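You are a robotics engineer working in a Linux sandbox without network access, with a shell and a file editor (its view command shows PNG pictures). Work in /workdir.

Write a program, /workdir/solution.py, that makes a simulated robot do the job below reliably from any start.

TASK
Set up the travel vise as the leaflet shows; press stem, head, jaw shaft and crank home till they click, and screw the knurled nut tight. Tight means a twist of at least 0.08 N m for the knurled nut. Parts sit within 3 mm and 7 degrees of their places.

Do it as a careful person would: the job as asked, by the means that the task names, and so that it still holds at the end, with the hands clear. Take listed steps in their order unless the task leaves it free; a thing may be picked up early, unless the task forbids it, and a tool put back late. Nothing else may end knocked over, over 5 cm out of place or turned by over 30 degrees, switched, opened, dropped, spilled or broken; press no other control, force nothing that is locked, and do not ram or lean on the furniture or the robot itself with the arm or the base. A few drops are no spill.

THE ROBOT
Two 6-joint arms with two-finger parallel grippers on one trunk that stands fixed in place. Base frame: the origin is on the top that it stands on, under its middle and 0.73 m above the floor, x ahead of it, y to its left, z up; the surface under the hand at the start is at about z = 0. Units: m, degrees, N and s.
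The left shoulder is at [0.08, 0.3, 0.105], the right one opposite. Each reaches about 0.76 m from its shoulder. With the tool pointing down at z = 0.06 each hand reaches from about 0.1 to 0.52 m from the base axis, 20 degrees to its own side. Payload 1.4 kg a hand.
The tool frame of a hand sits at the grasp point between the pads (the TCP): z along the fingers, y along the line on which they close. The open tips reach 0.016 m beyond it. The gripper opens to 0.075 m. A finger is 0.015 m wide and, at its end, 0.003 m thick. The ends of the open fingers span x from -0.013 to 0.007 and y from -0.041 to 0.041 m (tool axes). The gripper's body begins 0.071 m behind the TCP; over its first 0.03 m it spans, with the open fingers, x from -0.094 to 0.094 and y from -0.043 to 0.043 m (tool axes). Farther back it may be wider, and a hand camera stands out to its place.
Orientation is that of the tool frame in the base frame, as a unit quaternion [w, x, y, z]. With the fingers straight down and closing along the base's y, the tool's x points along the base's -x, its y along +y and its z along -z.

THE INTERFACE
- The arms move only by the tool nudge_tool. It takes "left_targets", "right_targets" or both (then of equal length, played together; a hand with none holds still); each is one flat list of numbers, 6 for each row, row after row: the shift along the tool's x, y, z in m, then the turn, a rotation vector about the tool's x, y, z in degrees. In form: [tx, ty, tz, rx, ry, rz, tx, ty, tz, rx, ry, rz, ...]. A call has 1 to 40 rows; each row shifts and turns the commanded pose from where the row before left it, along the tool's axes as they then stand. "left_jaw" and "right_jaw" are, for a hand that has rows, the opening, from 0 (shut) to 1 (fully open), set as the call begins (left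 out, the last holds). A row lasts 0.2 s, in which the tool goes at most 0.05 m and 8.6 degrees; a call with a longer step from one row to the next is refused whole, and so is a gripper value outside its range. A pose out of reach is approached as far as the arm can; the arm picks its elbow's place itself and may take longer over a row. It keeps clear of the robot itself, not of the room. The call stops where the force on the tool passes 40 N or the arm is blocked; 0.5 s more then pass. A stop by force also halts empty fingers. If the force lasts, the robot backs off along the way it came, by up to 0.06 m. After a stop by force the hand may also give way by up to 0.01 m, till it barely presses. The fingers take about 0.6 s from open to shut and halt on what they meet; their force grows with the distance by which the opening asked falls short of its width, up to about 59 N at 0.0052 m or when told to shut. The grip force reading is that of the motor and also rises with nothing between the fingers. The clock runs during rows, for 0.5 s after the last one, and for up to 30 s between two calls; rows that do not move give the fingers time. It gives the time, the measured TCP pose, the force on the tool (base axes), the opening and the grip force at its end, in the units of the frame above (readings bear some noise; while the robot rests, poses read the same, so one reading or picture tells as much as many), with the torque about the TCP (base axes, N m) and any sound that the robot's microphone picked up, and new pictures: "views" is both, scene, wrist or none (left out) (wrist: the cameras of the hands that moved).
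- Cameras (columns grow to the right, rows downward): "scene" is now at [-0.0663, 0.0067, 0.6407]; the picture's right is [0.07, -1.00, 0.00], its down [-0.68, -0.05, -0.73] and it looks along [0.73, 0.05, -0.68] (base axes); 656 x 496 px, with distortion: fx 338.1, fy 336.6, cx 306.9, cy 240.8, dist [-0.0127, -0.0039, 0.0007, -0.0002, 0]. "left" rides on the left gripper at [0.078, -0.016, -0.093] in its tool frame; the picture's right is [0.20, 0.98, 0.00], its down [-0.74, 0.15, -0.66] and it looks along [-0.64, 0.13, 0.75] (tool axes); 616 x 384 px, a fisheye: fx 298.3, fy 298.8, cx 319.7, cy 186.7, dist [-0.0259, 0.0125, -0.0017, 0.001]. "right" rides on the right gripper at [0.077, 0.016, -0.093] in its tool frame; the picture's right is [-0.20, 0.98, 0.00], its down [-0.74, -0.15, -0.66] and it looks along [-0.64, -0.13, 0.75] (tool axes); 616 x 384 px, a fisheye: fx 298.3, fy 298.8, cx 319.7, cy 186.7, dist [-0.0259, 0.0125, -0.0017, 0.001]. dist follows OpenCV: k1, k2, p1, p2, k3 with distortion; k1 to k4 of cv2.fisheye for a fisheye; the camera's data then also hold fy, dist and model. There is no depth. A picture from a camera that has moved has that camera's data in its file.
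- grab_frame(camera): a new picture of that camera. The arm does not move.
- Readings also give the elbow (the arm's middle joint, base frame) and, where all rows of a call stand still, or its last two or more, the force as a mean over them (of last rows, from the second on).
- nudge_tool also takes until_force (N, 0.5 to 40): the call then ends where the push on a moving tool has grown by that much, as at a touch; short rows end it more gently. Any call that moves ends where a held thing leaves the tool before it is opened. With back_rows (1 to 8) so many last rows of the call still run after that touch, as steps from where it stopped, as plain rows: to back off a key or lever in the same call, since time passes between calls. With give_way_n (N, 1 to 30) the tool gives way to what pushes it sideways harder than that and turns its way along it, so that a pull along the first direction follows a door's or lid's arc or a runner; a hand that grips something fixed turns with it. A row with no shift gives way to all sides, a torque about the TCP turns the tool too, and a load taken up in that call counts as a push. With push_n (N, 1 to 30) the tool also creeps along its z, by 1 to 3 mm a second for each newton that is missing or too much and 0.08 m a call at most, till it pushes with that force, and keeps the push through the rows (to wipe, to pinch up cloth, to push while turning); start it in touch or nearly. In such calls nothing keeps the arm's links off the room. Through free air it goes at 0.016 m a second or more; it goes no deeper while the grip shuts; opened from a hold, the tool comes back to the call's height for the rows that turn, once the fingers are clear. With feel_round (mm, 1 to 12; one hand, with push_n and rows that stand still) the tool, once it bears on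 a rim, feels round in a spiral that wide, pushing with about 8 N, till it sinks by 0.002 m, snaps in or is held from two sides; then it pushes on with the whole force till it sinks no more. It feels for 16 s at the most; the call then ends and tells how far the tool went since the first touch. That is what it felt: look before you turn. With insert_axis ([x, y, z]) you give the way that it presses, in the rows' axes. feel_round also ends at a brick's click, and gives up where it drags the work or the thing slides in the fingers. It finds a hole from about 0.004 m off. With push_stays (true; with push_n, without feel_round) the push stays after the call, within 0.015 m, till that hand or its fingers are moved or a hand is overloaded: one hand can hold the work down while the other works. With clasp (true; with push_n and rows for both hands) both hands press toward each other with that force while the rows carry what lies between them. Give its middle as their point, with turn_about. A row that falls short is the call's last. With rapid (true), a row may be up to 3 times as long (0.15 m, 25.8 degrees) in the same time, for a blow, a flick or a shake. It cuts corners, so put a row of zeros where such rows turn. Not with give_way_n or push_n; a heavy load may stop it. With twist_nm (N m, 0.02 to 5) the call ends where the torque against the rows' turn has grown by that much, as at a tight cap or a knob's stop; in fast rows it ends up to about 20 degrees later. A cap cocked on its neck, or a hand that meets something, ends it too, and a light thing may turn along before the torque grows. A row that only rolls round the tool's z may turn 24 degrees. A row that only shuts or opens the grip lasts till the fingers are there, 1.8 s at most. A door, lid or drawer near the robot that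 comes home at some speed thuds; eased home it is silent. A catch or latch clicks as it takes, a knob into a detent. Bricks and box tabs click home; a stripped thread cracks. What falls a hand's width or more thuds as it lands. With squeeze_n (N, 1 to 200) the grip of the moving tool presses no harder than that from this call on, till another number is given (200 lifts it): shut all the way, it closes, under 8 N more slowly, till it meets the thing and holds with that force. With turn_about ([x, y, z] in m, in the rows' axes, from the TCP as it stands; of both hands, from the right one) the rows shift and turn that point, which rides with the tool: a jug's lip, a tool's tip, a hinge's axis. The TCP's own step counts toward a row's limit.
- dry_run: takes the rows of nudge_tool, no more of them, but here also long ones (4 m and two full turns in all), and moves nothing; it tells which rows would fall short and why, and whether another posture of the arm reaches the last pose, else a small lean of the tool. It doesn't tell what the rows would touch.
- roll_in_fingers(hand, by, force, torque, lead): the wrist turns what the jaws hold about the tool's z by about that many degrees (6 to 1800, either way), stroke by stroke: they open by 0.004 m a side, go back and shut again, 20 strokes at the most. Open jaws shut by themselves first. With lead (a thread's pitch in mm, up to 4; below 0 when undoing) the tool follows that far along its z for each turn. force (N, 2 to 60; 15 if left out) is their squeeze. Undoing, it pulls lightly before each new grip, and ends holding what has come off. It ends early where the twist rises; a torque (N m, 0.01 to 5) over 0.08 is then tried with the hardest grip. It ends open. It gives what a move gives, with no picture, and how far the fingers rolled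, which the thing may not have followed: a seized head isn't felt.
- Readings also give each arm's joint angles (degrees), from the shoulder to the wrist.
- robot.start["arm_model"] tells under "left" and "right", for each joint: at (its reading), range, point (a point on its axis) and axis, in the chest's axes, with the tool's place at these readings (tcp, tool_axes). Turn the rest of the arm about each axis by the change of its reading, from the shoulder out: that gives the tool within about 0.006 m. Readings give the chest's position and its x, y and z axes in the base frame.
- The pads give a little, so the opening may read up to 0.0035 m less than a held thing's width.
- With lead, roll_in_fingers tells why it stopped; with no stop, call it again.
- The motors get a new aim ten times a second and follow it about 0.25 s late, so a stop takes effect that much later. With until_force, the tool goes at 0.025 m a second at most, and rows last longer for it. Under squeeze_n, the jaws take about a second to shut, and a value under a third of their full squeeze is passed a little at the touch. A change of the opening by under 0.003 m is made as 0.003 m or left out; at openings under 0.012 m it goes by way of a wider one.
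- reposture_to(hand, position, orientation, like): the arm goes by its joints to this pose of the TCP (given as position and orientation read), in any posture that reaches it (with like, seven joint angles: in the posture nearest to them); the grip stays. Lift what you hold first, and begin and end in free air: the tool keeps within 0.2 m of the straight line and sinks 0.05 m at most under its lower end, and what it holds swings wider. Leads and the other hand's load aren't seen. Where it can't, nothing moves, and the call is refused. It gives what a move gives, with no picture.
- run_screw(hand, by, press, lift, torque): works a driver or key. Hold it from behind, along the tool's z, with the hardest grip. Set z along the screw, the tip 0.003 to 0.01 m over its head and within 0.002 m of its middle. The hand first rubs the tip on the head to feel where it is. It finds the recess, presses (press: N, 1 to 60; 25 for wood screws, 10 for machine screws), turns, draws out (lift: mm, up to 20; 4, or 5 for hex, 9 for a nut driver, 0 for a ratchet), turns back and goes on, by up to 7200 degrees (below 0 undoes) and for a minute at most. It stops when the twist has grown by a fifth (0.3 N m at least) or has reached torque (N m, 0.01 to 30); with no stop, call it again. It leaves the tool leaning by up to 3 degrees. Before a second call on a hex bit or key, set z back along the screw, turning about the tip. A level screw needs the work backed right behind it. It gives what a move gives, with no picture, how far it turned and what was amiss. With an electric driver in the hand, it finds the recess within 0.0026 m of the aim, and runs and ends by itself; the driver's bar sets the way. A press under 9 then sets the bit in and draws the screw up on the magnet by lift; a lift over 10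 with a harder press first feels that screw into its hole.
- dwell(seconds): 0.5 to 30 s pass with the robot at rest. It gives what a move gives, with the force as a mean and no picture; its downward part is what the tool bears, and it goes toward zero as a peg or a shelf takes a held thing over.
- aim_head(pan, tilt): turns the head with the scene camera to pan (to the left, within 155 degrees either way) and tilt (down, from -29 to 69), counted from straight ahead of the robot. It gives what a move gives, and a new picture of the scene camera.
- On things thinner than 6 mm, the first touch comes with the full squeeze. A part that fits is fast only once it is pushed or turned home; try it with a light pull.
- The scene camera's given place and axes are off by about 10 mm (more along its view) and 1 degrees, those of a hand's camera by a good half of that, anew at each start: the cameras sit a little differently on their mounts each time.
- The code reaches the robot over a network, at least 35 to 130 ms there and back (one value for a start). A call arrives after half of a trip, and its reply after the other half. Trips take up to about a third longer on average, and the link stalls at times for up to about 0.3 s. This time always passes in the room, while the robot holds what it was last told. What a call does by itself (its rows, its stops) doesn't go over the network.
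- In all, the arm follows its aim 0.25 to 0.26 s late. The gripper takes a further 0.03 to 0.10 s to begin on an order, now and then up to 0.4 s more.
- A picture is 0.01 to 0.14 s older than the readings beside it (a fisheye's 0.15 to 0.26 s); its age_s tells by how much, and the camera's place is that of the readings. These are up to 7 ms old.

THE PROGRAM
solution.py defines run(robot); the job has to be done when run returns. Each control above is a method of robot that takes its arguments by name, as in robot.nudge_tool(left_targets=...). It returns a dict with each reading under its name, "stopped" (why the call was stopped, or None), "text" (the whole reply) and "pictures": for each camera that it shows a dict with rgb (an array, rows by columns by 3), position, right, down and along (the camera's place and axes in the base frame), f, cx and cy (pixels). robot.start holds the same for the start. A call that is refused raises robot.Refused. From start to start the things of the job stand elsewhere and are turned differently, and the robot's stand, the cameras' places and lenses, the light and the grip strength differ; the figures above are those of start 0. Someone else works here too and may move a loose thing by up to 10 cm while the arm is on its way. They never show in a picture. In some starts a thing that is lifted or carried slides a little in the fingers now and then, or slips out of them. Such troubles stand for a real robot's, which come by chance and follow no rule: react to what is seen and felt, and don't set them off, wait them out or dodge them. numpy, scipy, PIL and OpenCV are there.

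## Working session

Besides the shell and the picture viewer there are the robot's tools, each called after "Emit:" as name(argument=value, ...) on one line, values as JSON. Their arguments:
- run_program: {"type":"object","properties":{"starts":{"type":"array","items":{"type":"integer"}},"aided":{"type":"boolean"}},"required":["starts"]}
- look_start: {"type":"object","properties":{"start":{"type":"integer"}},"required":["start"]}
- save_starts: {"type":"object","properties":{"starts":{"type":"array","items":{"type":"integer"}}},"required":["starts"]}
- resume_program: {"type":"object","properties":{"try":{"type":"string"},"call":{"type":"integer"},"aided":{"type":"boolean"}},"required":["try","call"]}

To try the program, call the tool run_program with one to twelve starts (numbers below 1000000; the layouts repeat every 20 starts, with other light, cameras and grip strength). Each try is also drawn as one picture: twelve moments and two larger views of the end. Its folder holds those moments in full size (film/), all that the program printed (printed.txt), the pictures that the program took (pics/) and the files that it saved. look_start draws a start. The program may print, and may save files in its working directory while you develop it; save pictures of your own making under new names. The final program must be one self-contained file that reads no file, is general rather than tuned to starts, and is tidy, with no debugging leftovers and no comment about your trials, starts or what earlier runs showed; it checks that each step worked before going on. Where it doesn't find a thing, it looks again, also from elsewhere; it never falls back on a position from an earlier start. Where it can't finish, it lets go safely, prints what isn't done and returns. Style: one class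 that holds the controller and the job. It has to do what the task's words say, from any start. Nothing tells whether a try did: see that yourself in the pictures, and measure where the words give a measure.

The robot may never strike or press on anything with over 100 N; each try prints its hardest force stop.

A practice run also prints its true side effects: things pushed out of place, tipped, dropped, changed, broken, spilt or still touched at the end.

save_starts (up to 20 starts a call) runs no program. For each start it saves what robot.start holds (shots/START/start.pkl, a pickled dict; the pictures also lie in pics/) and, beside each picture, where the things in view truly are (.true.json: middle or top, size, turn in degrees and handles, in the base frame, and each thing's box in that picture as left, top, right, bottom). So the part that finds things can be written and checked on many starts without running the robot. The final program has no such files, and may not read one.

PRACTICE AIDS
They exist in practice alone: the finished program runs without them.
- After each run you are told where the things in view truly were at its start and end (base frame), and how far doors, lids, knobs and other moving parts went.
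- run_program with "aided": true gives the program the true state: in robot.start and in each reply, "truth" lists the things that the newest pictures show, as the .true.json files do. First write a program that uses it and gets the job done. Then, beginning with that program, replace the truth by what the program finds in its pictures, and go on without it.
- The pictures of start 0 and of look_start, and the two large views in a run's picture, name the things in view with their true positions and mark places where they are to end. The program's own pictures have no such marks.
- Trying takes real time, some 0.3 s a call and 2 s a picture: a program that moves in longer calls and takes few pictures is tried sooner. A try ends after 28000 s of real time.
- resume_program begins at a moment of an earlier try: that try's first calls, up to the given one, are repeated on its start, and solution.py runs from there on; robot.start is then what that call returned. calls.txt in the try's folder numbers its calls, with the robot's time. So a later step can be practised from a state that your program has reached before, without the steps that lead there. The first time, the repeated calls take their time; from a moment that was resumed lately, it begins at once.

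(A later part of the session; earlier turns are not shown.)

Emit:
run_program(starts=[200,201,202,203,204,205,206,207,208,209,210,211], aided=false)

```text
start 200: the program ran to its end; ended at 1399 s after 1065 calls; force stops 0; side effects: none; picture: runs/064_start200/film.png
truly, at the start (base frame, m): vise pedestal middle [0.458, -0.019, 0.016], turned -177.0 degrees; brass sleeve middle [0.467, 0.079, 0.018], turned -114.0 degrees; bobbin rest middle [0.292, 0.137, 0.023], turned 70.0 degrees; sight screen middle [0.45, -0.23, 0.033], turned 129.0 degrees; square stem middle [0.485, 0.17, 0.06], turned -90.0 degrees; vise head middle [0.345, -0.186, 0.011], turned -93.0 degrees; jaw shaft middle [0.305, -0.03, 0.024], turned 90.0 degrees; rotary crank middle [0.421, 0.211, 0.008], turned 131.0 degrees; knurled nut middle [0.373, -0.12, 0.007], turned -169.0 degrees; sun gear middle [0.39, 0.315, 0.021], turned -80.0 degrees; crank knob middle [0.318, 0.312, 0.01], turned -90.0 degrees; planet gear middle [0.475, 0.325, 0.006], turned -67.0 degrees; planet gear middle [0.405, 0.39, 0.006], turned -44.0 degrees; crank arm middle [0.314, 0.397, 0.009], turned -102.0 degrees; planet gear middle [0.485, 0.405, 0.006], turned -90.0 degrees; pin cap middle [0.303, 0.49, 0.006], turned -90.0 degrees
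truly, at the end (base frame, m): vise pedestal middle [0.198, -0.091, 0.016], turned -73.0 degrees; brass sleeve middle [0.188, -0.058, 0.05], turned -164.0 degrees; bobbin rest middle [0.205, -0.12, 0.089], turned -74.0 degrees; sight screen middle [0.222, -0.107, 0.113], turned -74.0 degrees; vise head middle [0.188, -0.058, 0.129], turned -76.0 degrees; jaw shaft middle [0.195, -0.089, 0.134], turned 15.0 degrees; rotary crank middle [0.18, -0.026, 0.12], turned 33.0 degrees; knurled nut middle [0.188, -0.058, 0.151], turned 144.0 degrees; crank arm middle [0.314, 0.397, 0.009], turned -102.0 degrees; crank knob middle [0.318, 0.312, 0.01], turned -90.0 degrees; pin cap middle [0.303, 0.49, 0.006], turned -90.0 degrees; sun gear middle [0.39, 0.315, 0.021], turned -80.0 degrees; planet gear middle [0.405, 0.39, 0.006], turned -44.0 degrees; pin cap middle [0.299, 0.545, 0.006], turned -90.0 degrees; gear base middle [0.41, 0.54, 0.018], turned -90.0 degrees; planet gear middle [0.475, 0.325, 0.006], turned -67.0 degrees
the pedestal is in place
the stem is in place
the sleeve is in place
trouble: stopped in row 5 (left hand): the held thing left the tool; the commanded pose is now the measured one
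the rest is in place
the screen is in place
trouble: stopped in row 25 (left hand): the held thing left the tool; the commanded pose is now the measured one
the head is in place
the shaft is in place
the crank is in place
the nut is in place
the vise is set up

start 201: the program ran to its end; ended at 1438 s after 1103 calls; force stops 0; side effects: none; picture: runs/064_start201/film.png
truly, at the start (base frame, m): vise pedestal middle [0.139, -0.016, 0.016], turned -90.0 degrees; brass sleeve middle [0.205, 0.293, 0.018], turned 168.0 degrees; bobbin rest middle [0.212, -0.185, 0.023], turned -19.0 degrees; sight screen middle [0.335, -0.294, 0.033], turned -4.0 degrees; square stem middle [0.435, 0.22, 0.06], turned -90.0 degrees; vise head middle [0.399, -0.115, 0.011], turned -121.0 degrees; jaw shaft middle [0.255, 0.02, 0.024], turned 90.0 degrees; rotary crank middle [0.295, 0.127, 0.008], turned 48.0 degrees; knurled nut middle [0.254, -0.106, 0.007], turned -123.0 degrees; sun gear middle [0.34, 0.365, 0.021], turned -80.0 degrees; planet gear middle [0.425, 0.375, 0.006], turned -67.0 degrees; crank knob middle [0.268, 0.362, 0.01], turned -90.0 degrees; planet gear middle [0.355, 0.44, 0.006], turned -44.0 degrees; planet gear middle [0.435, 0.455, 0.006], turned -90.0 degrees; crank arm middle [0.264, 0.447, 0.009], turned -102.0 degrees; pin cap middle [0.253, 0.54, 0.006], turned -90.0 degrees
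truly, at the end (base frame, m): vise pedestal middle [0.182, -0.096, 0.016], turned -78.0 degrees; brass sleeve middle [0.174, -0.062, 0.05], turned 12.0 degrees; bobbin rest middle [0.188, -0.124, 0.089], turned -78.0 degrees; sight screen middle [0.205, -0.113, 0.113], turned -78.0 degrees; vise head middle [0.174, -0.062, 0.129], turned -79.0 degrees; jaw shaft middle [0.18, -0.093, 0.134], turned 12.0 degrees; rotary crank middle [0.169, -0.029, 0.12], turned 30.0 degrees; knurled nut middle [0.174, -0.062, 0.151], turned -138.0 degrees; crank knob middle [0.268, 0.362, 0.01], turned -90.0 degrees; crank arm middle [0.264, 0.447, 0.009], turned -102.0 degrees; sun gear middle [0.34, 0.365, 0.021], turned -80.0 degrees; planet gear middle [0.355, 0.44, 0.006], turned -44.0 degrees; pin cap middle [0.253, 0.54, 0.006], turned -90.0 degrees; planet gear middle [0.425, 0.375, 0.006], turned -67.0 degrees; planet gear middle [0.435, 0.455, 0.006], turned -90.0 degrees; pin cap middle [0.249, 0.595, 0.006], turned -90.0 degrees
the pedestal is in place
the stem is in place
trouble: stopped in row 6 (left hand): the held thing left the tool; the commanded pose is now the measured one
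the sleeve is in place
the rest is in place
trouble: stopped in row 5 (right hand): the held thing left the tool; the commanded pose is now the measured one
the screen is in place
the head is in place
the shaft is in place
the crank is in place
the nut is in place
the vise is set up

start 202: the program ran to its end; ended at 1465 s after 1110 calls; force stops 0; side effects: none; picture: runs/064_start202/film.png
truly, at the start (base frame, m): vise pedestal middle [0.393, -0.033, 0.016], turned -35.0 degrees; brass sleeve middle [0.391, 0.251, 0.018], turned 13.0 degrees; bobbin rest middle [0.338, -0.212, 0.023], turned -55.0 degrees; sight screen middle [0.135, 0.04, 0.033], turned -113.0 degrees; square stem middle [0.435, 0.22, 0.06], turned -90.0 degrees; vise head middle [0.336, 0.147, 0.011], turned -147.0 degrees; jaw shaft middle [0.255, 0.02, 0.024], turned 90.0 degrees; rotary crank middle [0.225, 0.168, 0.008], turned -1.0 degrees; knurled nut middle [0.415, 0.14, 0.007], turned -155.0 degrees; sun gear middle [0.34, 0.365, 0.021], turned -80.0 degrees; planet gear middle [0.425, 0.375, 0.006], turned -67.0 degrees; crank knob middle [0.268, 0.362, 0.01], turned -90.0 degrees; planet gear middle [0.355, 0.44, 0.006], turned -44.0 degrees; planet gear middle [0.435, 0.455, 0.006], turned -90.0 degrees; crank arm middle [0.264, 0.447, 0.009], turned -102.0 degrees; pin cap middle [0.253, 0.54, 0.006], turned -90.0 degrees
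truly, at the end (base frame, m): vise pedestal middle [0.19, -0.096, 0.016], turned -77.0 degrees; brass sleeve middle [0.182, -0.062, 0.05], turned 13.0 degrees; bobbin rest middle [0.197, -0.124, 0.089], turned -76.0 degrees; sight screen middle [0.214, -0.112, 0.113], turned -76.0 degrees; vise head middle [0.182, -0.062, 0.129], turned -79.0 degrees; jaw shaft middle [0.188, -0.093, 0.134], turned 13.0 degrees; rotary crank middle [0.175, -0.029, 0.12], turned 54.0 degrees; knurled nut middle [0.182, -0.062, 0.151], turned -168.0 degrees; crank knob middle [0.268, 0.362, 0.01], turned -90.0 degrees; crank arm middle [0.264, 0.447, 0.009], turned -102.0 degrees; sun gear middle [0.34, 0.365, 0.021], turned -80.0 degrees; planet gear middle [0.355, 0.44, 0.006], turned -44.0 degrees; pin cap middle [0.253, 0.54, 0.006], turned -90.0 degrees; planet gear middle [0.425, 0.375, 0.006], turned -67.0 degrees; planet gear middle [0.435, 0.455, 0.006], turned -90.0 degrees; pin cap middle [0.249, 0.595, 0.006], turned -90.0 degrees
the pedestal is in place
the stem is in place
the sleeve is in place
the rest is in place
the screen is in place
the head is in place
the shaft is in place
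the crank is in place
the nut is in place
the vise is set up

start 203: the program ran to its end; ended at 1497 s after 1123 calls; force stops 0; side effects: none; picture: runs/064_start203/film.png
truly, at the start (base frame, m): vise pedestal middle [0.185, -0.028, 0.016], turned -113.0 degrees; brass sleeve middle [0.499, -0.01, 0.018], turned -8.0 degrees; bobbin rest middle [0.264, -0.191, 0.023], turned -32.0 degrees; sight screen middle [0.432, -0.277, 0.033], turned 17.0 degrees; square stem middle [0.485, 0.17, 0.06], turned -90.0 degrees; vise head middle [0.375, -0.047, 0.011], turned -46.0 degrees; jaw shaft middle [0.305, -0.03, 0.024], turned 90.0 degrees; rotary crank middle [0.359, 0.174, 0.008], turned -30.0 degrees; knurled nut middle [0.198, 0.198, 0.007], turned 132.0 degrees; sun gear middle [0.39, 0.315, 0.021], turned -80.0 degrees; crank knob middle [0.318, 0.312, 0.01], turned -90.0 degrees; planet gear middle [0.475, 0.325, 0.006], turned -67.0 degrees; planet gear middle [0.405, 0.39, 0.006], turned -44.0 degrees; crank arm middle [0.314, 0.397, 0.009], turned -102.0 degrees; planet gear middle [0.485, 0.405, 0.006], turned -90.0 degrees; pin cap middle [0.303, 0.49, 0.006], turned -90.0 degrees
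truly, at the end (base frame, m): vise pedestal middle [0.19, -0.096, 0.016], turned -77.0 degrees; brass sleeve middle [0.182, -0.062, 0.05], turned -77.0 degrees; bobbin rest middle [0.198, -0.124, 0.089], turned -77.0 degrees; sight screen middle [0.214, -0.112, 0.113], turned -77.0 degrees; square stem middle [0.182, -0.062, 0.066], turned -166.0 degrees; vise head middle [0.182, -0.062, 0.129], turned -78.0 degrees; jaw shaft middle [0.189, -0.093, 0.134], turned 12.0 degrees; rotary crank middle [0.176, -0.03, 0.12], turned 10.0 degrees; knurled nut middle [0.182, -0.062, 0.151], turned 153.0 degrees; crank arm middle [0.314, 0.397, 0.009], turned -102.0 degrees; crank knob middle [0.318, 0.312, 0.01], turned -90.0 degrees; pin cap middle [0.303, 0.49, 0.006], turned -90.0 degrees; sun gear middle [0.39, 0.315, 0.021], turned -80.0 degrees; planet gear middle [0.405, 0.39, 0.006], turned -44.0 degrees; pin cap middle [0.299, 0.545, 0.006], turned -90.0 degrees; gear base middle [0.41, 0.54, 0.018], turned -90.0 degrees
the pedestal is in place
the stem is in place
the sleeve is in place
the rest is in place
the screen is in place
the head is in place
the shaft is in place
the crank is in place
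the nut is in place
the vise is set up

start 204: the program ran to its end; ended at 2248 s after 1567 calls; force stops 0; side effects: none; picture: runs/064_start204/film.png
truly, at the start (base frame, m): vise pedestal middle [0.193, 0.167, 0.016], turned 31.0 degrees; brass sleeve middle [0.453, 0.081, 0.018], turned 71.0 degrees; bobbin rest middle [0.186, -0.026, 0.023], turned 47.0 degrees; sight screen middle [0.436, -0.209, 0.033], turned -83.0 degrees; square stem middle [0.485, 0.22, 0.06], turned -90.0 degrees; vise head middle [0.463, 0.003, 0.011], turned -110.0 degrees; jaw shaft middle [0.305, 0.02, 0.024], turned 90.0 degrees; rotary crank middle [0.261, 0.328, 0.008], turned -99.0 degrees; knurled nut middle [0.365, -0.056, 0.007], turned 91.0 degrees; sun gear middle [0.39, 0.365, 0.021], turned -80.0 degrees; crank knob middle [0.318, 0.362, 0.01], turned -90.0 degrees; planet gear middle [0.475, 0.375, 0.006], turned -67.0 degrees; planet gear middle [0.405, 0.44, 0.006], turned -44.0 degrees; crank arm middle [0.314, 0.447, 0.009], turned -102.0 degrees; planet gear middle [0.485, 0.455, 0.006], turned -90.0 degrees; pin cap middle [0.303, 0.54, 0.006], turned -90.0 degrees
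truly, at the end (base frame, m): vise pedestal middle [0.185, -0.099, 0.016], turned -75.0 degrees; brass sleeve middle [0.176, -0.065, 0.05], turned 15.0 degrees; bobbin rest middle [0.192, -0.127, 0.089], turned -75.0 degrees; sight screen middle [0.209, -0.115, 0.113], turned -75.0 degrees; vise head middle [0.176, -0.065, 0.129], turned -76.0 degrees; jaw shaft middle [0.183, -0.096, 0.134], turned 14.0 degrees; rotary crank middle [0.168, -0.033, 0.12], turned 18.0 degrees; knurled nut middle [0.176, -0.065, 0.151], turned 39.0 degrees; crank knob middle [0.318, 0.362, 0.01], turned -90.0 degrees; crank arm middle [0.314, 0.447, 0.009], turned -102.0 degrees; sun gear middle [0.39, 0.365, 0.021], turned -80.0 degrees; pin cap middle [0.303, 0.54, 0.006], turned -90.0 degrees; planet gear middle [0.405, 0.44, 0.006], turned -44.0 degrees; planet gear middle [0.475, 0.375, 0.006], turned -67.0 degrees; planet gear middle [0.485, 0.455, 0.006], turned -90.0 degrees; gear base middle [0.41, 0.59, 0.018], turned -90.0 degrees
the pedestal is in place
the stem is in place
the sleeve is in place
the rest is in place
the screen is in place
trouble: stopped in row 6 (left hand): the held thing left the tool; the commanded pose is now the measured one
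the head is in place
trouble: stopped in row 4 (right hand): the held thing left the tool; the commanded pose is now the measured one
trouble: stopped in row 4 (left hand): the held thing left the tool; the commanded pose is now the measured one
trouble: stopped in row 9 (left hand): the held thing left the tool; the commanded pose is now the measured one
trouble: stopped in row 8 (left hand): the held thing left the tool; the commanded pose is now the measured one
trouble: stopped in row 4 (right hand): the held thing left the tool; the commanded pose is now the measured one
the shaft is in place
trouble: stopped in row 13 (left hand): the held thing left the tool; the commanded pose is now the measured one
trouble: stopped in row 12 (left hand): the held thing left the tool; the commanded pose is now the measured one
the crank is in place
the nut is in place
the vise is set up

start 205: the program ran to its end; ended at 1398 s after 1029 calls; force stops 0; side effects: none; picture: runs/064_start205/film.png
truly, at the start (base frame, m): vise pedestal middle [0.433, -0.068, 0.016], turned 78.0 degrees; brass sleeve middle [0.462, 0.052, 0.018], turned 66.0 degrees; bobbin rest middle [0.201, -0.099, 0.023], turned -94.0 degrees; sight screen middle [0.386, -0.276, 0.033], turned 68.0 degrees; square stem middle [0.485, 0.12, 0.06], turned -90.0 degrees; vise head middle [0.359, 0.189, 0.011], turned -136.0 degrees; jaw shaft middle [0.305, -0.08, 0.024], turned 90.0 degrees; rotary crank middle [0.329, 0.066, 0.008], turned 112.0 degrees; knurled nut middle [0.222, 0.012, 0.007], turned -79.0 degrees; sun gear middle [0.39, 0.265, 0.021], turned -80.0 degrees; planet gear middle [0.405, 0.34, 0.006], turned -44.0 degrees; crank knob middle [0.318, 0.262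, 0.01], turned -90.0 degrees; planet gear middle [0.475, 0.275, 0.006], turned -67.0 degrees; crank arm middle [0.314, 0.347, 0.009], turned -102.0 degrees; planet gear middle [0.485, 0.355, 0.006], turned -90.0 degrees; pin cap middle [0.303, 0.44, 0.006], turned -90.0 degrees
truly, at the end (base frame, m): vise pedestal middle [0.183, -0.095, 0.016], turned -81.0 degrees; brass sleeve middle [0.178, -0.061, 0.05], turned 9.0 degrees; bobbin rest middle [0.188, -0.124, 0.089], turned -82.0 degrees; sight screen middle [0.205, -0.114, 0.113], turned -82.0 degrees; vise head middle [0.178, -0.061, 0.129], turned -84.0 degrees; jaw shaft middle [0.182, -0.092, 0.134], turned 16.0 degrees; rotary crank middle [0.174, -0.028, 0.12], turned 156.0 degrees; knurled nut middle [0.178, -0.061, 0.151], turned -114.0 degrees; pin cap middle [0.303, 0.44, 0.006], turned -90.0 degrees; crank arm middle [0.314, 0.347, 0.009], turned -102.0 degrees; pin cap middle [0.299, 0.495, 0.006], turned -90.0 degrees; crank knob middle [0.318, 0.262, 0.01], turned -90.0 degrees; planet gear middle [0.405, 0.34, 0.006], turned -44.0 degrees; sun gear middle [0.39, 0.265, 0.021], turned -80.0 degrees; gear base middle [0.41, 0.49, 0.018], turned -90.0 degrees; planet gear middle [0.485, 0.355, 0.006], turned -90.0 degrees
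the pedestal is in place
the stem is in place
the sleeve is in place
the rest is in place
the screen is in place
the head is in place
the shaft is in place
the crank is in place
the nut is in place
the vise is set up

start 206: the program ran to its end; ended at 1371 s after 1083 calls; force stops 0; side effects: none; picture: runs/064_start206/film.png
truly, at the start (base frame, m): vise pedestal middle [0.416, -0.072, 0.016], turned 96.0 degrees; brass sleeve middle [0.266, 0.072, 0.018], turned -66.0 degrees; bobbin rest middle [0.399, -0.241, 0.023], turned 132.0 degrees; sight screen middle [0.153, -0.041, 0.033], turned -40.0 degrees; square stem middle [0.485, 0.17, 0.06], turned -90.0 degrees; vise head middle [0.27, 0.23, 0.011], turned -92.0 degrees; jaw shaft middle [0.305, -0.03, 0.024], turned 90.0 degrees; rotary crank middle [0.382, 0.083, 0.008], turned -15.0 degrees; knurled nut middle [0.292, -0.13, 0.007], turned -90.0 degrees; sun gear middle [0.39, 0.315, 0.021], turned -80.0 degrees; crank knob middle [0.318, 0.312, 0.01], turned -90.0 degrees; planet gear middle [0.475, 0.325, 0.006], turned -67.0 degrees; planet gear middle [0.405, 0.39, 0.006], turned -44.0 degrees; crank arm middle [0.314, 0.397, 0.009], turned -102.0 degrees; planet gear middle [0.485, 0.405, 0.006], turned -90.0 degrees; pin cap middle [0.303, 0.49, 0.006], turned -90.0 degrees
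truly, at the end (base frame, m): vise pedestal middle [0.194, -0.093, 0.016], turned -77.0 degrees; brass sleeve middle [0.186, -0.059, 0.05], turned -78.0 degrees; bobbin rest middle [0.202, -0.121, 0.089], turned -77.0 degrees; sight screen middle [0.218, -0.109, 0.113], turned -77.0 degrees; square stem middle [0.186, -0.059, 0.066], turned -167.0 degrees; vise head middle [0.186, -0.059, 0.129], turned -79.0 degrees; jaw shaft middle [0.193, -0.09, 0.134], turned 13.0 degrees; rotary crank middle [0.18, -0.026, 0.12], turned 37.0 degrees; knurled nut middle [0.186, -0.059, 0.151], turned 38.0 degrees; crank arm middle [0.314, 0.397, 0.009], turned -102.0 degrees; crank knob middle [0.318, 0.312, 0.01], turned -90.0 degrees; pin cap middle [0.303, 0.49, 0.006], turned -90.0 degrees; sun gear middle [0.39, 0.315, 0.021], turned -80.0 degrees; planet gear middle [0.405, 0.39, 0.006], turned -44.0 degrees; pin cap middle [0.299, 0.545, 0.006], turned -90.0 degrees; gear base middle [0.41, 0.54, 0.018], turned -90.0 degrees
the pedestal is in place
the stem is in place
the sleeve is in place
the rest is in place
the screen is in place
the head is in place
the shaft is in place
the crank is in place
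the nut is in place
the vise is set up

start 207: the program ran to its end; ended at 1356 s after 1077 calls; force stops 0; side effects: none; picture: runs/064_start207/film.png
truly, at the start (base frame, m): vise pedestal middle [0.372, 0.131, 0.016], turned 74.0 degrees; brass sleeve middle [0.505, 0.243, 0.018], turned -29.0 degrees; bobbin rest middle [0.353, -0.148, 0.023], turned -14.0 degrees; sight screen middle [0.203, -0.043, 0.033], turned -88.0 degrees; square stem middle [0.485, 0.17, 0.06], turned -90.0 degrees; vise head middle [0.363, -0.02, 0.011], turned -174.0 degrees; jaw shaft middle [0.305, -0.03, 0.024], turned 90.0 degrees; rotary crank middle [0.489, 0.045, 0.008], turned 8.0 degrees; knurled nut middle [0.236, 0.065, 0.007], turned -6.0 degrees; sun gear middle [0.39, 0.315, 0.021], turned -80.0 degrees; crank knob middle [0.318, 0.312, 0.01], turned -90.0 degrees; planet gear middle [0.475, 0.325, 0.006], turned -67.0 degrees; planet gear middle [0.405, 0.39, 0.006], turned -44.0 degrees; crank arm middle [0.314, 0.397, 0.009], turned -102.0 degrees; planet gear middle [0.485, 0.405, 0.006], turned -90.0 degrees; pin cap middle [0.303, 0.49, 0.006], turned -90.0 degrees
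truly, at the end (base frame, m): vise pedestal middle [0.195, -0.094, 0.016], turned -77.0 degrees; brass sleeve middle [0.188, -0.06, 0.05], turned -78.0 degrees; bobbin rest middle [0.202, -0.123, 0.089], turned -78.0 degrees; sight screen middle [0.218, -0.111, 0.113], turned -78.0 degrees; vise head middle [0.188, -0.061, 0.129], turned -79.0 degrees; jaw shaft middle [0.194, -0.092, 0.134], turned 14.0 degrees; rotary crank middle [0.181, -0.028, 0.121], turned 140.0 degrees; knurled nut middle [0.188, -0.061, 0.151], turned -57.0 degrees; crank arm middle [0.314, 0.397, 0.009], turned -102.0 degrees; crank knob middle [0.318, 0.312, 0.01], turned -90.0 degrees; pin cap middle [0.303, 0.49, 0.006], turned -90.0 degrees; sun gear middle [0.39, 0.315, 0.021], turned -80.0 degrees; planet gear middle [0.405, 0.39, 0.006], turned -44.0 degrees; pin cap middle [0.299, 0.545, 0.006], turned -90.0 degrees; gear base middle [0.41, 0.54, 0.018], turned -90.0 degrees; planet gear middle [0.475, 0.325, 0.006], turned -67.0 degrees
the pedestal is in place
the stem is in place
the sleeve is in place
the rest is in place
the screen is in place
the head is in place
the shaft is in place
the crank is in place
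the nut is in place
the vise is set up

start 208: the program ran to its end; ended at 1627 s after 1227 calls; force stops 0; side effects: none; picture: runs/064_start208/film.png
truly, at the start (base frame, m): vise pedestal middle [0.43, -0.117, 0.016], turned 46.0 degrees; brass sleeve middle [0.404, -0.243, 0.018], turned -12.0 degrees; bobbin rest middle [0.278, -0.329, 0.023], turned -78.0 degrees; sight screen middle [0.495, -0.361, 0.033], turned -24.0 degrees; square stem middle [0.485, 0.12, 0.06], turned -90.0 degrees; vise head middle [0.303, 0.141, 0.011], turned -11.0 degrees; jaw shaft middle [0.305, -0.08, 0.024], turned 90.0 degrees; rotary crank middle [0.552, 0.2, 0.008], turned -114.0 degrees; knurled nut middle [0.214, -0.015, 0.007], turned -163.0 degrees; sun gear middle [0.39, 0.265, 0.021], turned -80.0 degrees; planet gear middle [0.405, 0.34, 0.006], turned -44.0 degrees; crank knob middle [0.318, 0.262, 0.01], turned -90.0 degrees; planet gear middle [0.475, 0.275, 0.006], turned -67.0 degrees; crank arm middle [0.314, 0.347, 0.009], turned -102.0 degrees; planet gear middle [0.485, 0.355, 0.006], turned -90.0 degrees; pin cap middle [0.303, 0.44, 0.006], turned -90.0 degrees
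truly, at the end (base frame, m): vise pedestal middle [0.202, -0.093, 0.016], turned -78.0 degrees; brass sleeve middle [0.195, -0.059, 0.05], turned 101.0 degrees; bobbin rest middle [0.208, -0.121, 0.089], turned -79.0 degrees; sight screen middle [0.225, -0.11, 0.113], turned -79.0 degrees; vise head middle [0.195, -0.059, 0.129], turned -80.0 degrees; jaw shaft middle [0.2, -0.09, 0.134], turned 10.0 degrees; rotary crank middle [0.189, -0.026, 0.12], turned 11.0 degrees; knurled nut middle [0.194, -0.059, 0.151], turned -34.0 degrees; pin cap middle [0.303, 0.44, 0.006], turned -90.0 degrees; crank arm middle [0.314, 0.347, 0.009], turned -102.0 degrees; pin cap middle [0.299, 0.495, 0.006], turned -90.0 degrees; crank knob middle [0.318, 0.262, 0.01], turned -90.0 degrees; planet gear middle [0.405, 0.34, 0.006], turned -44.0 degrees; sun gear middle [0.39, 0.265, 0.021], turned -80.0 degrees; gear base middle [0.41, 0.49, 0.018], turned -90.0 degrees; planet gear middle [0.485, 0.355, 0.006], turned -90.0 degrees
the pedestal is in place
the stem is in place
the sleeve is in place
the rest is in place
the screen is in place
the head is in place
the shaft is in place
trouble: stopped in row 22 (left hand): the held thing left the tool; the commanded pose is now the measured one
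trouble: stopped in row 16 (left hand): the held thing left the tool; the commanded pose is now the measured one
trouble: stopped in row 5 (left hand): the held thing left the tool; the commanded pose is now the measured one
the crank is in place
the nut is in place
the vise is set up

start 209: the program ran to its end; ended at 1546 s after 1116 calls; force stops 0; side effects: none; picture: runs/064_start209/film.png
truly, at the start (base frame, m): vise pedestal middle [0.301, 0.178, 0.016], turned 144.0 degrees; brass sleeve middle [0.411, 0.047, 0.018], turned -69.0 degrees; bobbin rest middle [0.202, -0.222, 0.023], turned 30.0 degrees; sight screen middle [0.512, -0.342, 0.033], turned 72.0 degrees; square stem middle [0.485, 0.17, 0.06], turned -90.0 degrees; vise head middle [0.506, 0.241, 0.011], turned -67.0 degrees; jaw shaft middle [0.305, -0.03, 0.024], turned 90.0 degrees; rotary crank middle [0.472, 0.101, 0.008], turned -120.0 degrees; knurled nut middle [0.391, -0.116, 0.007], turned 144.0 degrees; sun gear middle [0.39, 0.315, 0.021], turned -80.0 degrees; crank knob middle [0.318, 0.312, 0.01], turned -90.0 degrees; planet gear middle [0.475, 0.325, 0.006], turned -67.0 degrees; planet gear middle [0.405, 0.39, 0.006], turned -44.0 degrees; crank arm middle [0.314, 0.397, 0.009], turned -102.0 degrees; planet gear middle [0.485, 0.405, 0.006], turned -90.0 degrees; pin cap middle [0.303, 0.49, 0.006], turned -90.0 degrees
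truly, at the end (base frame, m): vise pedestal middle [0.194, -0.094, 0.016], turned -78.0 degrees; brass sleeve middle [0.187, -0.06, 0.05], turned -168.0 degrees; bobbin rest middle [0.2, -0.122, 0.089], turned -78.0 degrees; sight screen middle [0.217, -0.111, 0.113], turned -78.0 degrees; vise head middle [0.186, -0.06, 0.129], turned -80.0 degrees; jaw shaft middle [0.192, -0.091, 0.134], turned 9.0 degrees; rotary crank middle [0.181, -0.027, 0.12], turned -166.0 degrees; knurled nut middle [0.186, -0.06, 0.151], turned 92.0 degrees; crank arm middle [0.314, 0.397, 0.009], turned -102.0 degrees; crank knob middle [0.318, 0.312, 0.01], turned -90.0 degrees; pin cap middle [0.303, 0.49, 0.006], turned -90.0 degrees; sun gear middle [0.39, 0.315, 0.021], turned -80.0 degrees; planet gear middle [0.405, 0.39, 0.006], turned -44.0 degrees; pin cap middle [0.299, 0.545, 0.006], turned -90.0 degrees; gear base middle [0.41, 0.54, 0.018], turned -90.0 degrees; planet gear middle [0.475, 0.325, 0.006], turned -67.0 degrees
the pedestal is in place
the stem is in place
trouble: stopped in row 1 (left hand): the held thing left the tool; the commanded pose is now the measured one
trouble: stopped in row 6 (right hand): the held thing left the tool; the commanded pose is now the measured one
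the sleeve is in place
the rest is in place
the screen is in place
the head is in place
the shaft is in place
trouble: stopped in row 6 (left hand): the held thing left the tool; the commanded pose is now the measured one
trouble: stopped in row 33 (left hand): the held thing left the tool; the commanded pose is now the measured one
the crank is in place
the nut is in place
the vise is set up

start 210: the program ran to its end; ended at 1289 s after 1029 calls; force stops 0; side effects: none; picture: runs/064_start210/film.png
truly, at the start (base frame, m): vise pedestal middle [0.4, -0.058, 0.016], turned -96.0 degrees; brass sleeve middle [0.329, 0.105, 0.018], turned 116.0 degrees; bobbin rest middle [0.188, -0.095, 0.023], turned -87.0 degrees; sight screen middle [0.409, -0.256, 0.033], turned 129.0 degrees; square stem middle [0.485, 0.17, 0.06], turned -90.0 degrees; vise head middle [0.5, 0.049, 0.011], turned -46.0 degrees; jaw shaft middle [0.305, -0.03, 0.024], turned 90.0 degrees; rotary crank middle [0.284, 0.188, 0.008], turned -81.0 degrees; knurled nut middle [0.425, 0.132, 0.007], turned -173.0 degrees; sun gear middle [0.39, 0.315, 0.021], turned -80.0 degrees; crank knob middle [0.318, 0.312, 0.01], turned -90.0 degrees; planet gear middle [0.475, 0.325, 0.006], turned -67.0 degrees; planet gear middle [0.405, 0.39, 0.006], turned -44.0 degrees; crank arm middle [0.314, 0.397, 0.009], turned -102.0 degrees; planet gear middle [0.485, 0.405, 0.006], turned -90.0 degrees; pin cap middle [0.303, 0.49, 0.006], turned -90.0 degrees
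truly, at the end (base frame, m): vise pedestal middle [0.182, -0.097, 0.016], turned -76.0 degrees; brass sleeve middle [0.174, -0.063, 0.05], turned 104.0 degrees; bobbin rest middle [0.19, -0.126, 0.089], turned -76.0 degrees; sight screen middle [0.206, -0.114, 0.113], turned -76.0 degrees; vise head middle [0.174, -0.064, 0.129], turned -79.0 degrees; jaw shaft middle [0.18, -0.095, 0.134], turned 156.0 degrees; rotary crank middle [0.167, -0.031, 0.121], turned 46.0 degrees; knurled nut middle [0.174, -0.064, 0.151], turned 171.0 degrees; crank arm middle [0.314, 0.397, 0.009], turned -102.0 degrees; crank knob middle [0.318, 0.312, 0.01], turned -90.0 degrees; pin cap middle [0.303, 0.49, 0.006], turned -90.0 degrees; sun gear middle [0.39, 0.315, 0.021], turned -80.0 degrees; planet gear middle [0.405, 0.39, 0.006], turned -44.0 degrees; pin cap middle [0.299, 0.545, 0.006], turned -90.0 degrees; gear base middle [0.41, 0.54, 0.018], turned -90.0 degrees; planet gear middle [0.475, 0.325, 0.006], turned -67.0 degrees
the pedestal is in place
the stem is in place
the sleeve is in place
the rest is in place
the screen is in place
the head is in place
the shaft is in place
the crank is in place
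the nut is in place
the vise is set up

start 211: the program ran to its end; ended at 1447 s after 1055 calls; force stops 0; side effects: none; picture: runs/064_start211/film.png
truly, at the start (base frame, m): vise pedestal middle [0.404, -0.166, 0.016], turned 89.0 degrees; brass sleeve middle [0.479, -0.255, 0.018], turned 107.0 degrees; bobbin rest middle [0.207, -0.088, 0.023], turned 22.0 degrees; sight screen middle [0.381, -0.377, 0.033], turned -33.0 degrees; square stem middle [0.485, 0.07, 0.06], turned -90.0 degrees; vise head middle [0.465, -0.017, 0.011], turned -89.0 degrees; jaw shaft middle [0.305, -0.13, 0.024], turned 90.0 degrees; rotary crank middle [0.409, 0.1, 0.008], turned 29.0 degrees; knurled nut middle [0.349, -0.029, 0.007], turned 157.0 degrees; planet gear middle [0.405, 0.29, 0.006], turned -44.0 degrees; sun gear middle [0.39, 0.215, 0.021], turned -80.0 degrees; crank arm middle [0.314, 0.297, 0.009], turned -102.0 degrees; planet gear middle [0.485, 0.305, 0.006], turned -90.0 degrees; planet gear middle [0.475, 0.225, 0.006], turned -67.0 degrees; crank knob middle [0.318, 0.212, 0.01], turned -90.0 degrees; pin cap middle [0.303, 0.39, 0.006], turned -90.0 degrees
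truly, at the end (base frame, m): vise pedestal middle [0.19, -0.09, 0.016], turned -73.0 degrees; brass sleeve middle [0.18, -0.057, 0.05], turned -163.0 degrees; bobbin rest middle [0.199, -0.117, 0.089], turned -73.0 degrees; sight screen middle [0.215, -0.105, 0.113], turned -73.0 degrees; square stem middle [0.18, -0.056, 0.066], turned -163.0 degrees; vise head middle [0.179, -0.056, 0.129], turned -74.0 degrees; jaw shaft middle [0.188, -0.087, 0.134], turned 14.0 degrees; rotary crank middle [0.171, -0.025, 0.12], turned -4.0 degrees; knurled nut middle [0.179, -0.056, 0.151], turned 118.0 degrees; pin cap middle [0.303, 0.39, 0.006], turned -90.0 degrees; pin cap middle [0.299, 0.445, 0.006], turned -90.0 degrees; crank arm middle [0.314, 0.297, 0.009], turned -102.0 degrees; gear base middle [0.41, 0.44, 0.018], turned -90.0 degrees; planet gear middle [0.405, 0.29, 0.006], turned -44.0 degrees; crank knob middle [0.318, 0.212, 0.01], turned -90.0 degrees; sun gear middle [0.39, 0.215, 0.021], turned -80.0 degrees
trouble: stopped in row 1 (right hand): the held thing left the tool; the commanded pose is now the measured one
the pedestal is in place
the stem is in place
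the sleeve is in place
the rest is in place
the screen is in place
the head is in place
the shaft is in place
the crank is in place
the nut is in place
the vise is set up
```

```bash
cd /workdir && ls runs/064_start204 && ls runs/064_start204/film && grep -c . runs/064_start204/calls.txt && grep -n "left the tool\|thud" runs/064_start204/calls.txt | cut -c1-200 | head -30; head -5 runs/064_start204/calls.txt | cut -c1-300; cp solution.py dev/solution_064.py; cp -r src src_064
```

```text
calls.txt
film
film.png
pics
printed.txt
solution.py
00_0s.png
01_62s.png
02_147s.png
03_227s.png
04_428s.png
05_649s.png
06_864s.png
07_1082s.png
08_1421s.png
09_1636s.png
10_2087s.png
11_2248s.png
1567
1 3.5 s nudge_tool
2 4.7 s aim_head
3 21.9 s nudge_tool
4 22.0 s grab_frame
5 26.8 s nudge_tool
```

View /workdir/runs/064_start204/film.png

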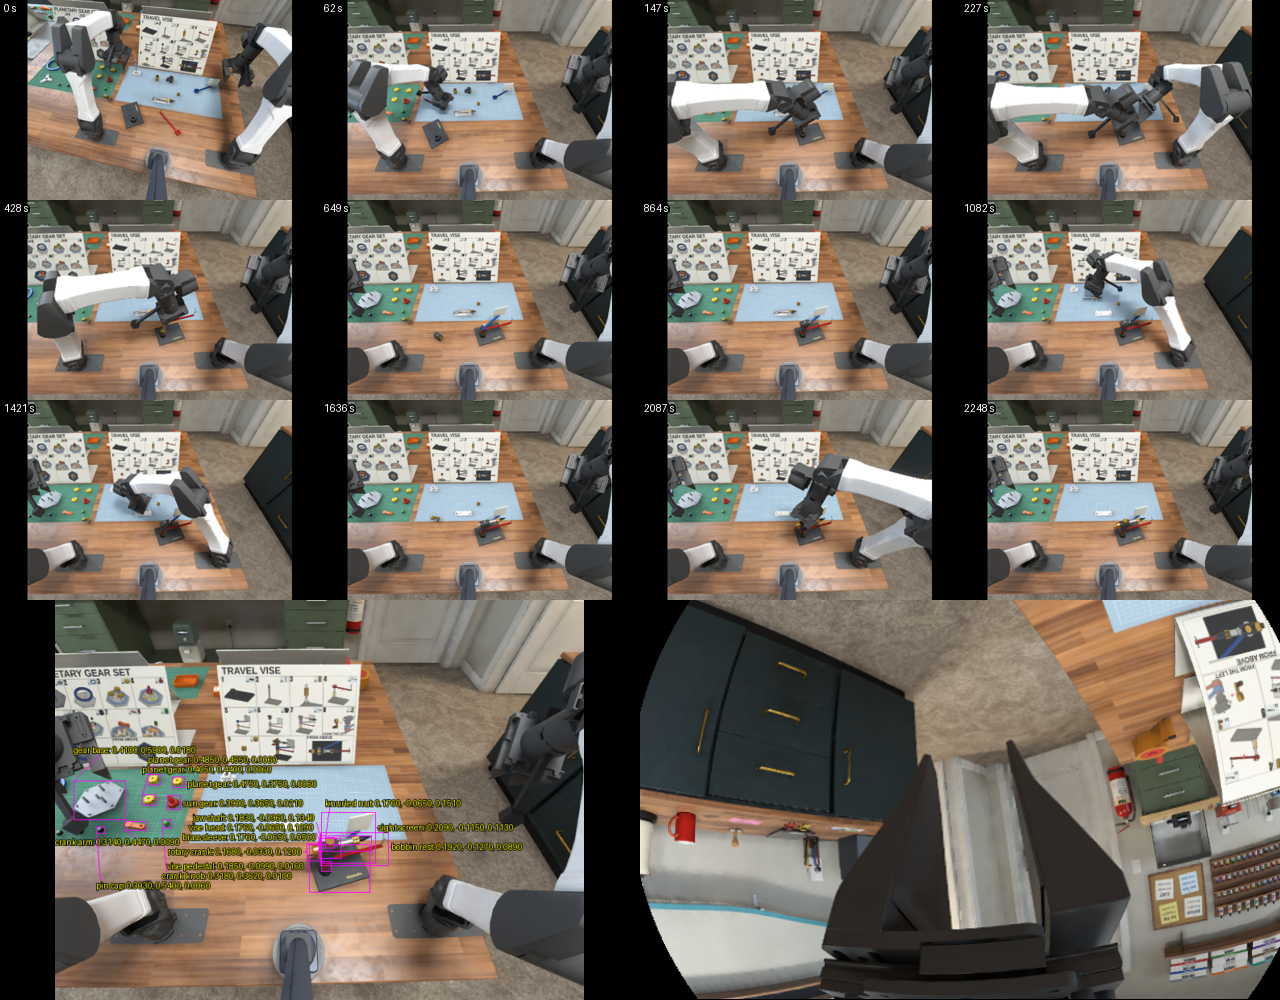

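```bash
cd /workdir && cat > dev/endcheck.py <<'EOF'
"""Measures reported end states (pasted on stdin) against the parts' places."""
import re, sys, numpy as np
PLACES = {'brass sleeve': (0, 0, 50), 'square stem': (0, 0, 66), 'bobbin rest': (63.5, 0, 89), 'sight screen': (55.5, 18.5, 113),
          'vise head': (0.4, 0, 129), 'jaw shaft': (31.3, 0, 134), 'rotary crank': (-32.9, 0, 120), 'knurled nut': (0, 0, 151)}
for line in sys.stdin:
    tag, line = line.split(':', 1)
    things = {m[0].strip(): (np.array(eval(m[1])) * 1000, float(m[2])) for m in re.findall(r'([a-z ]+) middle (\[.*?\]), turned (-?[\d.]+)', line)}
    p, yaw = things['vise pedestal']
    c, s = np.cos(np.radians(yaw)), np.sin(np.radians(yaw))
    R = np.array([[c, -s, 0], [s, c, 0], [0, 0, 1]])
    out = []
    for name, place in PLACES.items():
        if name in things:
            q, y = things[name]
            local = R.T @ (q - p) + [35, 0, 16]
            d = np.linalg.norm(local - place)
            dy = (y - yaw + 180) % 360 - 180
            out.append(f"{name.split()[1]} {d:.1f}mm" + (f"/{dy:+.0f}" if name.split()[1] in ('rest', 'screen', 'head') else ''))
    print(tag, ' '.join(out))
EOF
python dev/endcheck.py <<'EOF'
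200: vise pedestal middle [0.198, -0.091, 0.016], turned -73.0 degrees; brass sleeve middle [0.188, -0.058, 0.05], turned -164.0 degrees; bobbin rest middle [0.205, -0.12, 0.089], turned -74.0 degrees; sight screen middle [0.222, -0.107, 0.113], turned -74.0 degrees; vise head middle [0.188, -0.058, 0.129], turned -76.0 degrees; jaw shaft middle [0.195, -0.089, 0.134], turned 15.0 degrees; rotary crank middle [0.18, -0.026, 0.12], turned 33.0 degrees; knurled nut middle [0.188, -0.058, 0.151], turned 144.0 degrees
201: vise pedestal middle [0.182, -0.096, 0.016], turned -78.0 degrees; brass sleeve middle [0.174, -0.062, 0.05], turned 12.0 degrees; bobbin rest middle [0.188, -0.124, 0.089], turned -78.0 degrees; sight screen middle [0.205, -0.113, 0.113], turned -78.0 degrees; vise head middle [0.174, -0.062, 0.129], turned -79.0 degrees; jaw shaft middle [0.18, -0.093, 0.134], turned 12.0 degrees; rotary crank middle [0.169, -0.029, 0.12], turned 30.0 degrees; knurled nut middle [0.174, -0.062, 0.151], turned -138.0 degrees
202: vise pedestal middle [0.19, -0.096, 0.016], turned -77.0 degrees; brass sleeve middle [0.182, -0.062, 0.05], turned 13.0 degrees; bobbin rest middle [0.197, -0.124, 0.089], turned -76.0 degrees; sight screen middle [0.214, -0.112, 0.113], turned -76.0 degrees; vise head middle [0.182, -0.062, 0.129], turned -79.0 degrees; jaw shaft middle [0.188, -0.093, 0.134], turned 13.0 degrees; rotary crank middle [0.175, -0.029, 0.12], turned 54.0 degrees; knurled nut middle [0.182, -0.062, 0.151], turned -168.0 degrees
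203: vise pedestal middle [0.19, -0.096, 0.016], turned -77.0 degrees; brass sleeve middle [0.182, -0.062, 0.05], turned -77.0 degrees; bobbin rest middle [0.198, -0.124, 0.089], turned -77.0 degrees; sight screen middle [0.214, -0.112, 0.113], turned -77.0 degrees; square stem middle [0.182, -0.062, 0.066], turned -166.0 degrees; vise head middle [0.182, -0.062, 0.129], turned -78.0 degrees; jaw shaft middle [0.189, -0.093, 0.134], turned 12.0 degrees; rotary crank middle [0.176, -0.03, 0.12], turned 10.0 degrees; knurled nut middle [0.182, -0.062, 0.151], turned 153.0 degrees
204: vise pedestal middle [0.185, -0.099, 0.016], turned -75.0 degrees; brass sleeve middle [0.176, -0.065, 0.05], turned 15.0 degrees; bobbin rest middle [0.192, -0.127, 0.089], turned -75.0 degrees; sight screen middle [0.209, -0.115, 0.113], turned -75.0 degrees; vise head middle [0.176, -0.065, 0.129], turned -76.0 degrees; jaw shaft middle [0.183, -0.096, 0.134], turned 14.0 degrees; rotary crank middle [0.168, -0.033, 0.12], turned 18.0 degrees; knurled nut middle [0.176, -0.065, 0.151], turned 39.0 degrees
205: vise pedestal middle [0.183, -0.095, 0.016], turned -81.0 degrees; brass sleeve middle [0.178, -0.061, 0.05], turned 9.0 degrees; bobbin rest middle [0.188, -0.124, 0.089], turned -82.0 degrees; sight screen middle [0.205, -0.114, 0.113], turned -82.0 degrees; vise head middle [0.178, -0.061, 0.129], turned -84.0 degrees; jaw shaft middle [0.182, -0.092, 0.134], turned 16.0 degrees; rotary crank middle [0.174, -0.028, 0.12], turned 156.0 degrees; knurled nut middle [0.178, -0.061, 0.151], turned -114.0 degrees
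206: vise pedestal middle [0.194, -0.093, 0.016], turned -77.0 degrees; brass sleeve middle [0.186, -0.059, 0.05], turned -78.0 degrees; bobbin rest middle [0.202, -0.121, 0.089], turned -77.0 degrees; sight screen middle [0.218, -0.109, 0.113], turned -77.0 degrees; square stem middle [0.186, -0.059, 0.066], turned -167.0 degrees; vise head middle [0.186, -0.059, 0.129], turned -79.0 degrees; jaw shaft middle [0.193, -0.09, 0.134], turned 13.0 degrees; rotary crank middle [0.18, -0.026, 0.12], turned 37.0 degrees; knurled nut middle [0.186, -0.059, 0.151], turned 38.0 degrees
207: vise pedestal middle [0.195, -0.094, 0.016], turned -77.0 degrees; brass sleeve middle [0.188, -0.06, 0.05], turned -78.0 degrees; bobbin rest middle [0.202, -0.123, 0.089], turned -78.0 degrees; sight screen middle [0.218, -0.111, 0.113], turned -78.0 degrees; vise head middle [0.188, -0.061, 0.129], turned -79.0 degrees; jaw shaft middle [0.194, -0.092, 0.134], turned 14.0 degrees; rotary crank middle [0.181, -0.028, 0.121], turned 140.0 degrees; knurled nut middle [0.188, -0.061, 0.151], turned -57.0 degrees
208: vise pedestal middle [0.202, -0.093, 0.016], turned -78.0 degrees; brass sleeve middle [0.195, -0.059, 0.05], turned 101.0 degrees; bobbin rest middle [0.208, -0.121, 0.089], turned -79.0 degrees; sight screen middle [0.225, -0.11, 0.113], turned -79.0 degrees; vise head middle [0.195, -0.059, 0.129], turned -80.0 degrees; jaw shaft middle [0.2, -0.09, 0.134], turned 10.0 degrees; rotary crank middle [0.189, -0.026, 0.12], turned 11.0 degrees; knurled nut middle [0.194, -0.059, 0.151], turned -34.0 degrees
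209: vise pedestal middle [0.194, -0.094, 0.016], turned -78.0 degrees; brass sleeve middle [0.187, -0.06, 0.05], turned -168.0 degrees; bobbin rest middle [0.2, -0.122, 0.089], turned -78.0 degrees; sight screen middle [0.217, -0.111, 0.113], turned -78.0 degrees; vise head middle [0.186, -0.06, 0.129], turned -80.0 degrees; jaw shaft middle [0.192, -0.091, 0.134], turned 9.0 degrees; rotary crank middle [0.181, -0.027, 0.12], turned -166.0 degrees; knurled nut middle [0.186, -0.06, 0.151], turned 92.0 degrees
210: vise pedestal middle [0.182, -0.097, 0.016], turned -76.0 degrees; brass sleeve middle [0.174, -0.063, 0.05], turned 104.0 degrees; bobbin rest middle [0.19, -0.126, 0.089], turned -76.0 degrees; sight screen middle [0.206, -0.114, 0.113], turned -76.0 degrees; vise head middle [0.174, -0.064, 0.129], turned -79.0 degrees; jaw shaft middle [0.18, -0.095, 0.134], turned 156.0 degrees; rotary crank middle [0.167, -0.031, 0.121], turned 46.0 degrees; knurled nut middle [0.174, -0.064, 0.151], turned 171.0 degrees
211: vise pedestal middle [0.19, -0.09, 0.016], turned -73.0 degrees; brass sleeve middle [0.18, -0.057, 0.05], turned -163.0 degrees; bobbin rest middle [0.199, -0.117, 0.089], turned -73.0 degrees; sight screen middle [0.215, -0.105, 0.113], turned -73.0 degrees; square stem middle [0.18, -0.056, 0.066], turned -163.0 degrees; vise head middle [0.179, -0.056, 0.129], turned -74.0 degrees; jaw shaft middle [0.188, -0.087, 0.134], turned 14.0 degrees; rotary crank middle [0.171, -0.025, 0.12], turned -4.0 degrees; knurled nut middle [0.179, -0.056, 0.151], turned 118.0 degrees
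EOF
```

```text
200 sleeve 0.5mm rest 2.2mm/-1 screen 1.8mm/-1 head 0.1mm/-3 shaft 2.5mm crank 1.9mm nut 0.5mm
201 sleeve 0.8mm rest 0.1mm/+0 screen 1.0mm/+0 head 0.8mm/-1 shaft 1.4mm crank 1.3mm nut 0.8mm
202 sleeve 0.2mm rest 0.6mm/+1 screen 1.4mm/+1 head 0.4mm/-2 shaft 1.3mm crank 0.9mm nut 0.2mm
203 sleeve 0.2mm stem 0.2mm rest 1.6mm/+0 screen 1.4mm/+0 head 0.4mm/-1 shaft 0.6mm crank 1.3mm nut 0.2mm
204 sleeve 0.2mm rest 0.6mm/+0 screen 1.3mm/+0 head 0.6mm/-1 shaft 1.2mm crank 0.7mm nut 0.2mm
205 sleeve 0.7mm rest 1.0mm/-1 screen 1.7mm/-1 head 0.4mm/-3 shaft 0.8mm crank 1.6mm nut 0.7mm
206 sleeve 0.2mm stem 0.2mm rest 1.6mm/+0 screen 1.4mm/+0 head 0.4mm/-2 shaft 0.6mm crank 1.5mm nut 0.2mm
207 sleeve 0.9mm rest 1.4mm/-1 screen 1.2mm/-1 head 1.1mm/-2 shaft 1.6mm crank 1.6mm nut 1.4mm
208 sleeve 0.4mm rest 0.1mm/-1 screen 1.0mm/-1 head 0.2mm/-2 shaft 1.4mm crank 1.3mm nut 0.8mm
209 sleeve 0.4mm rest 0.1mm/+0 screen 1.0mm/+0 head 0.8mm/-2 shaft 1.4mm crank 1.3mm nut 0.8mm
210 sleeve 0.5mm rest 1.7mm/+0 screen 1.9mm/+0 head 0.7mm/-3 shaft 1.9mm crank 1.7mm nut 1.1mm
211 sleeve 0.5mm stem 0.6mm rest 0.7mm/+0 screen 1.5mm/+0 head 1.3mm/-1 shaft 1.1mm crank 0.9mm nut 0.9mm
```

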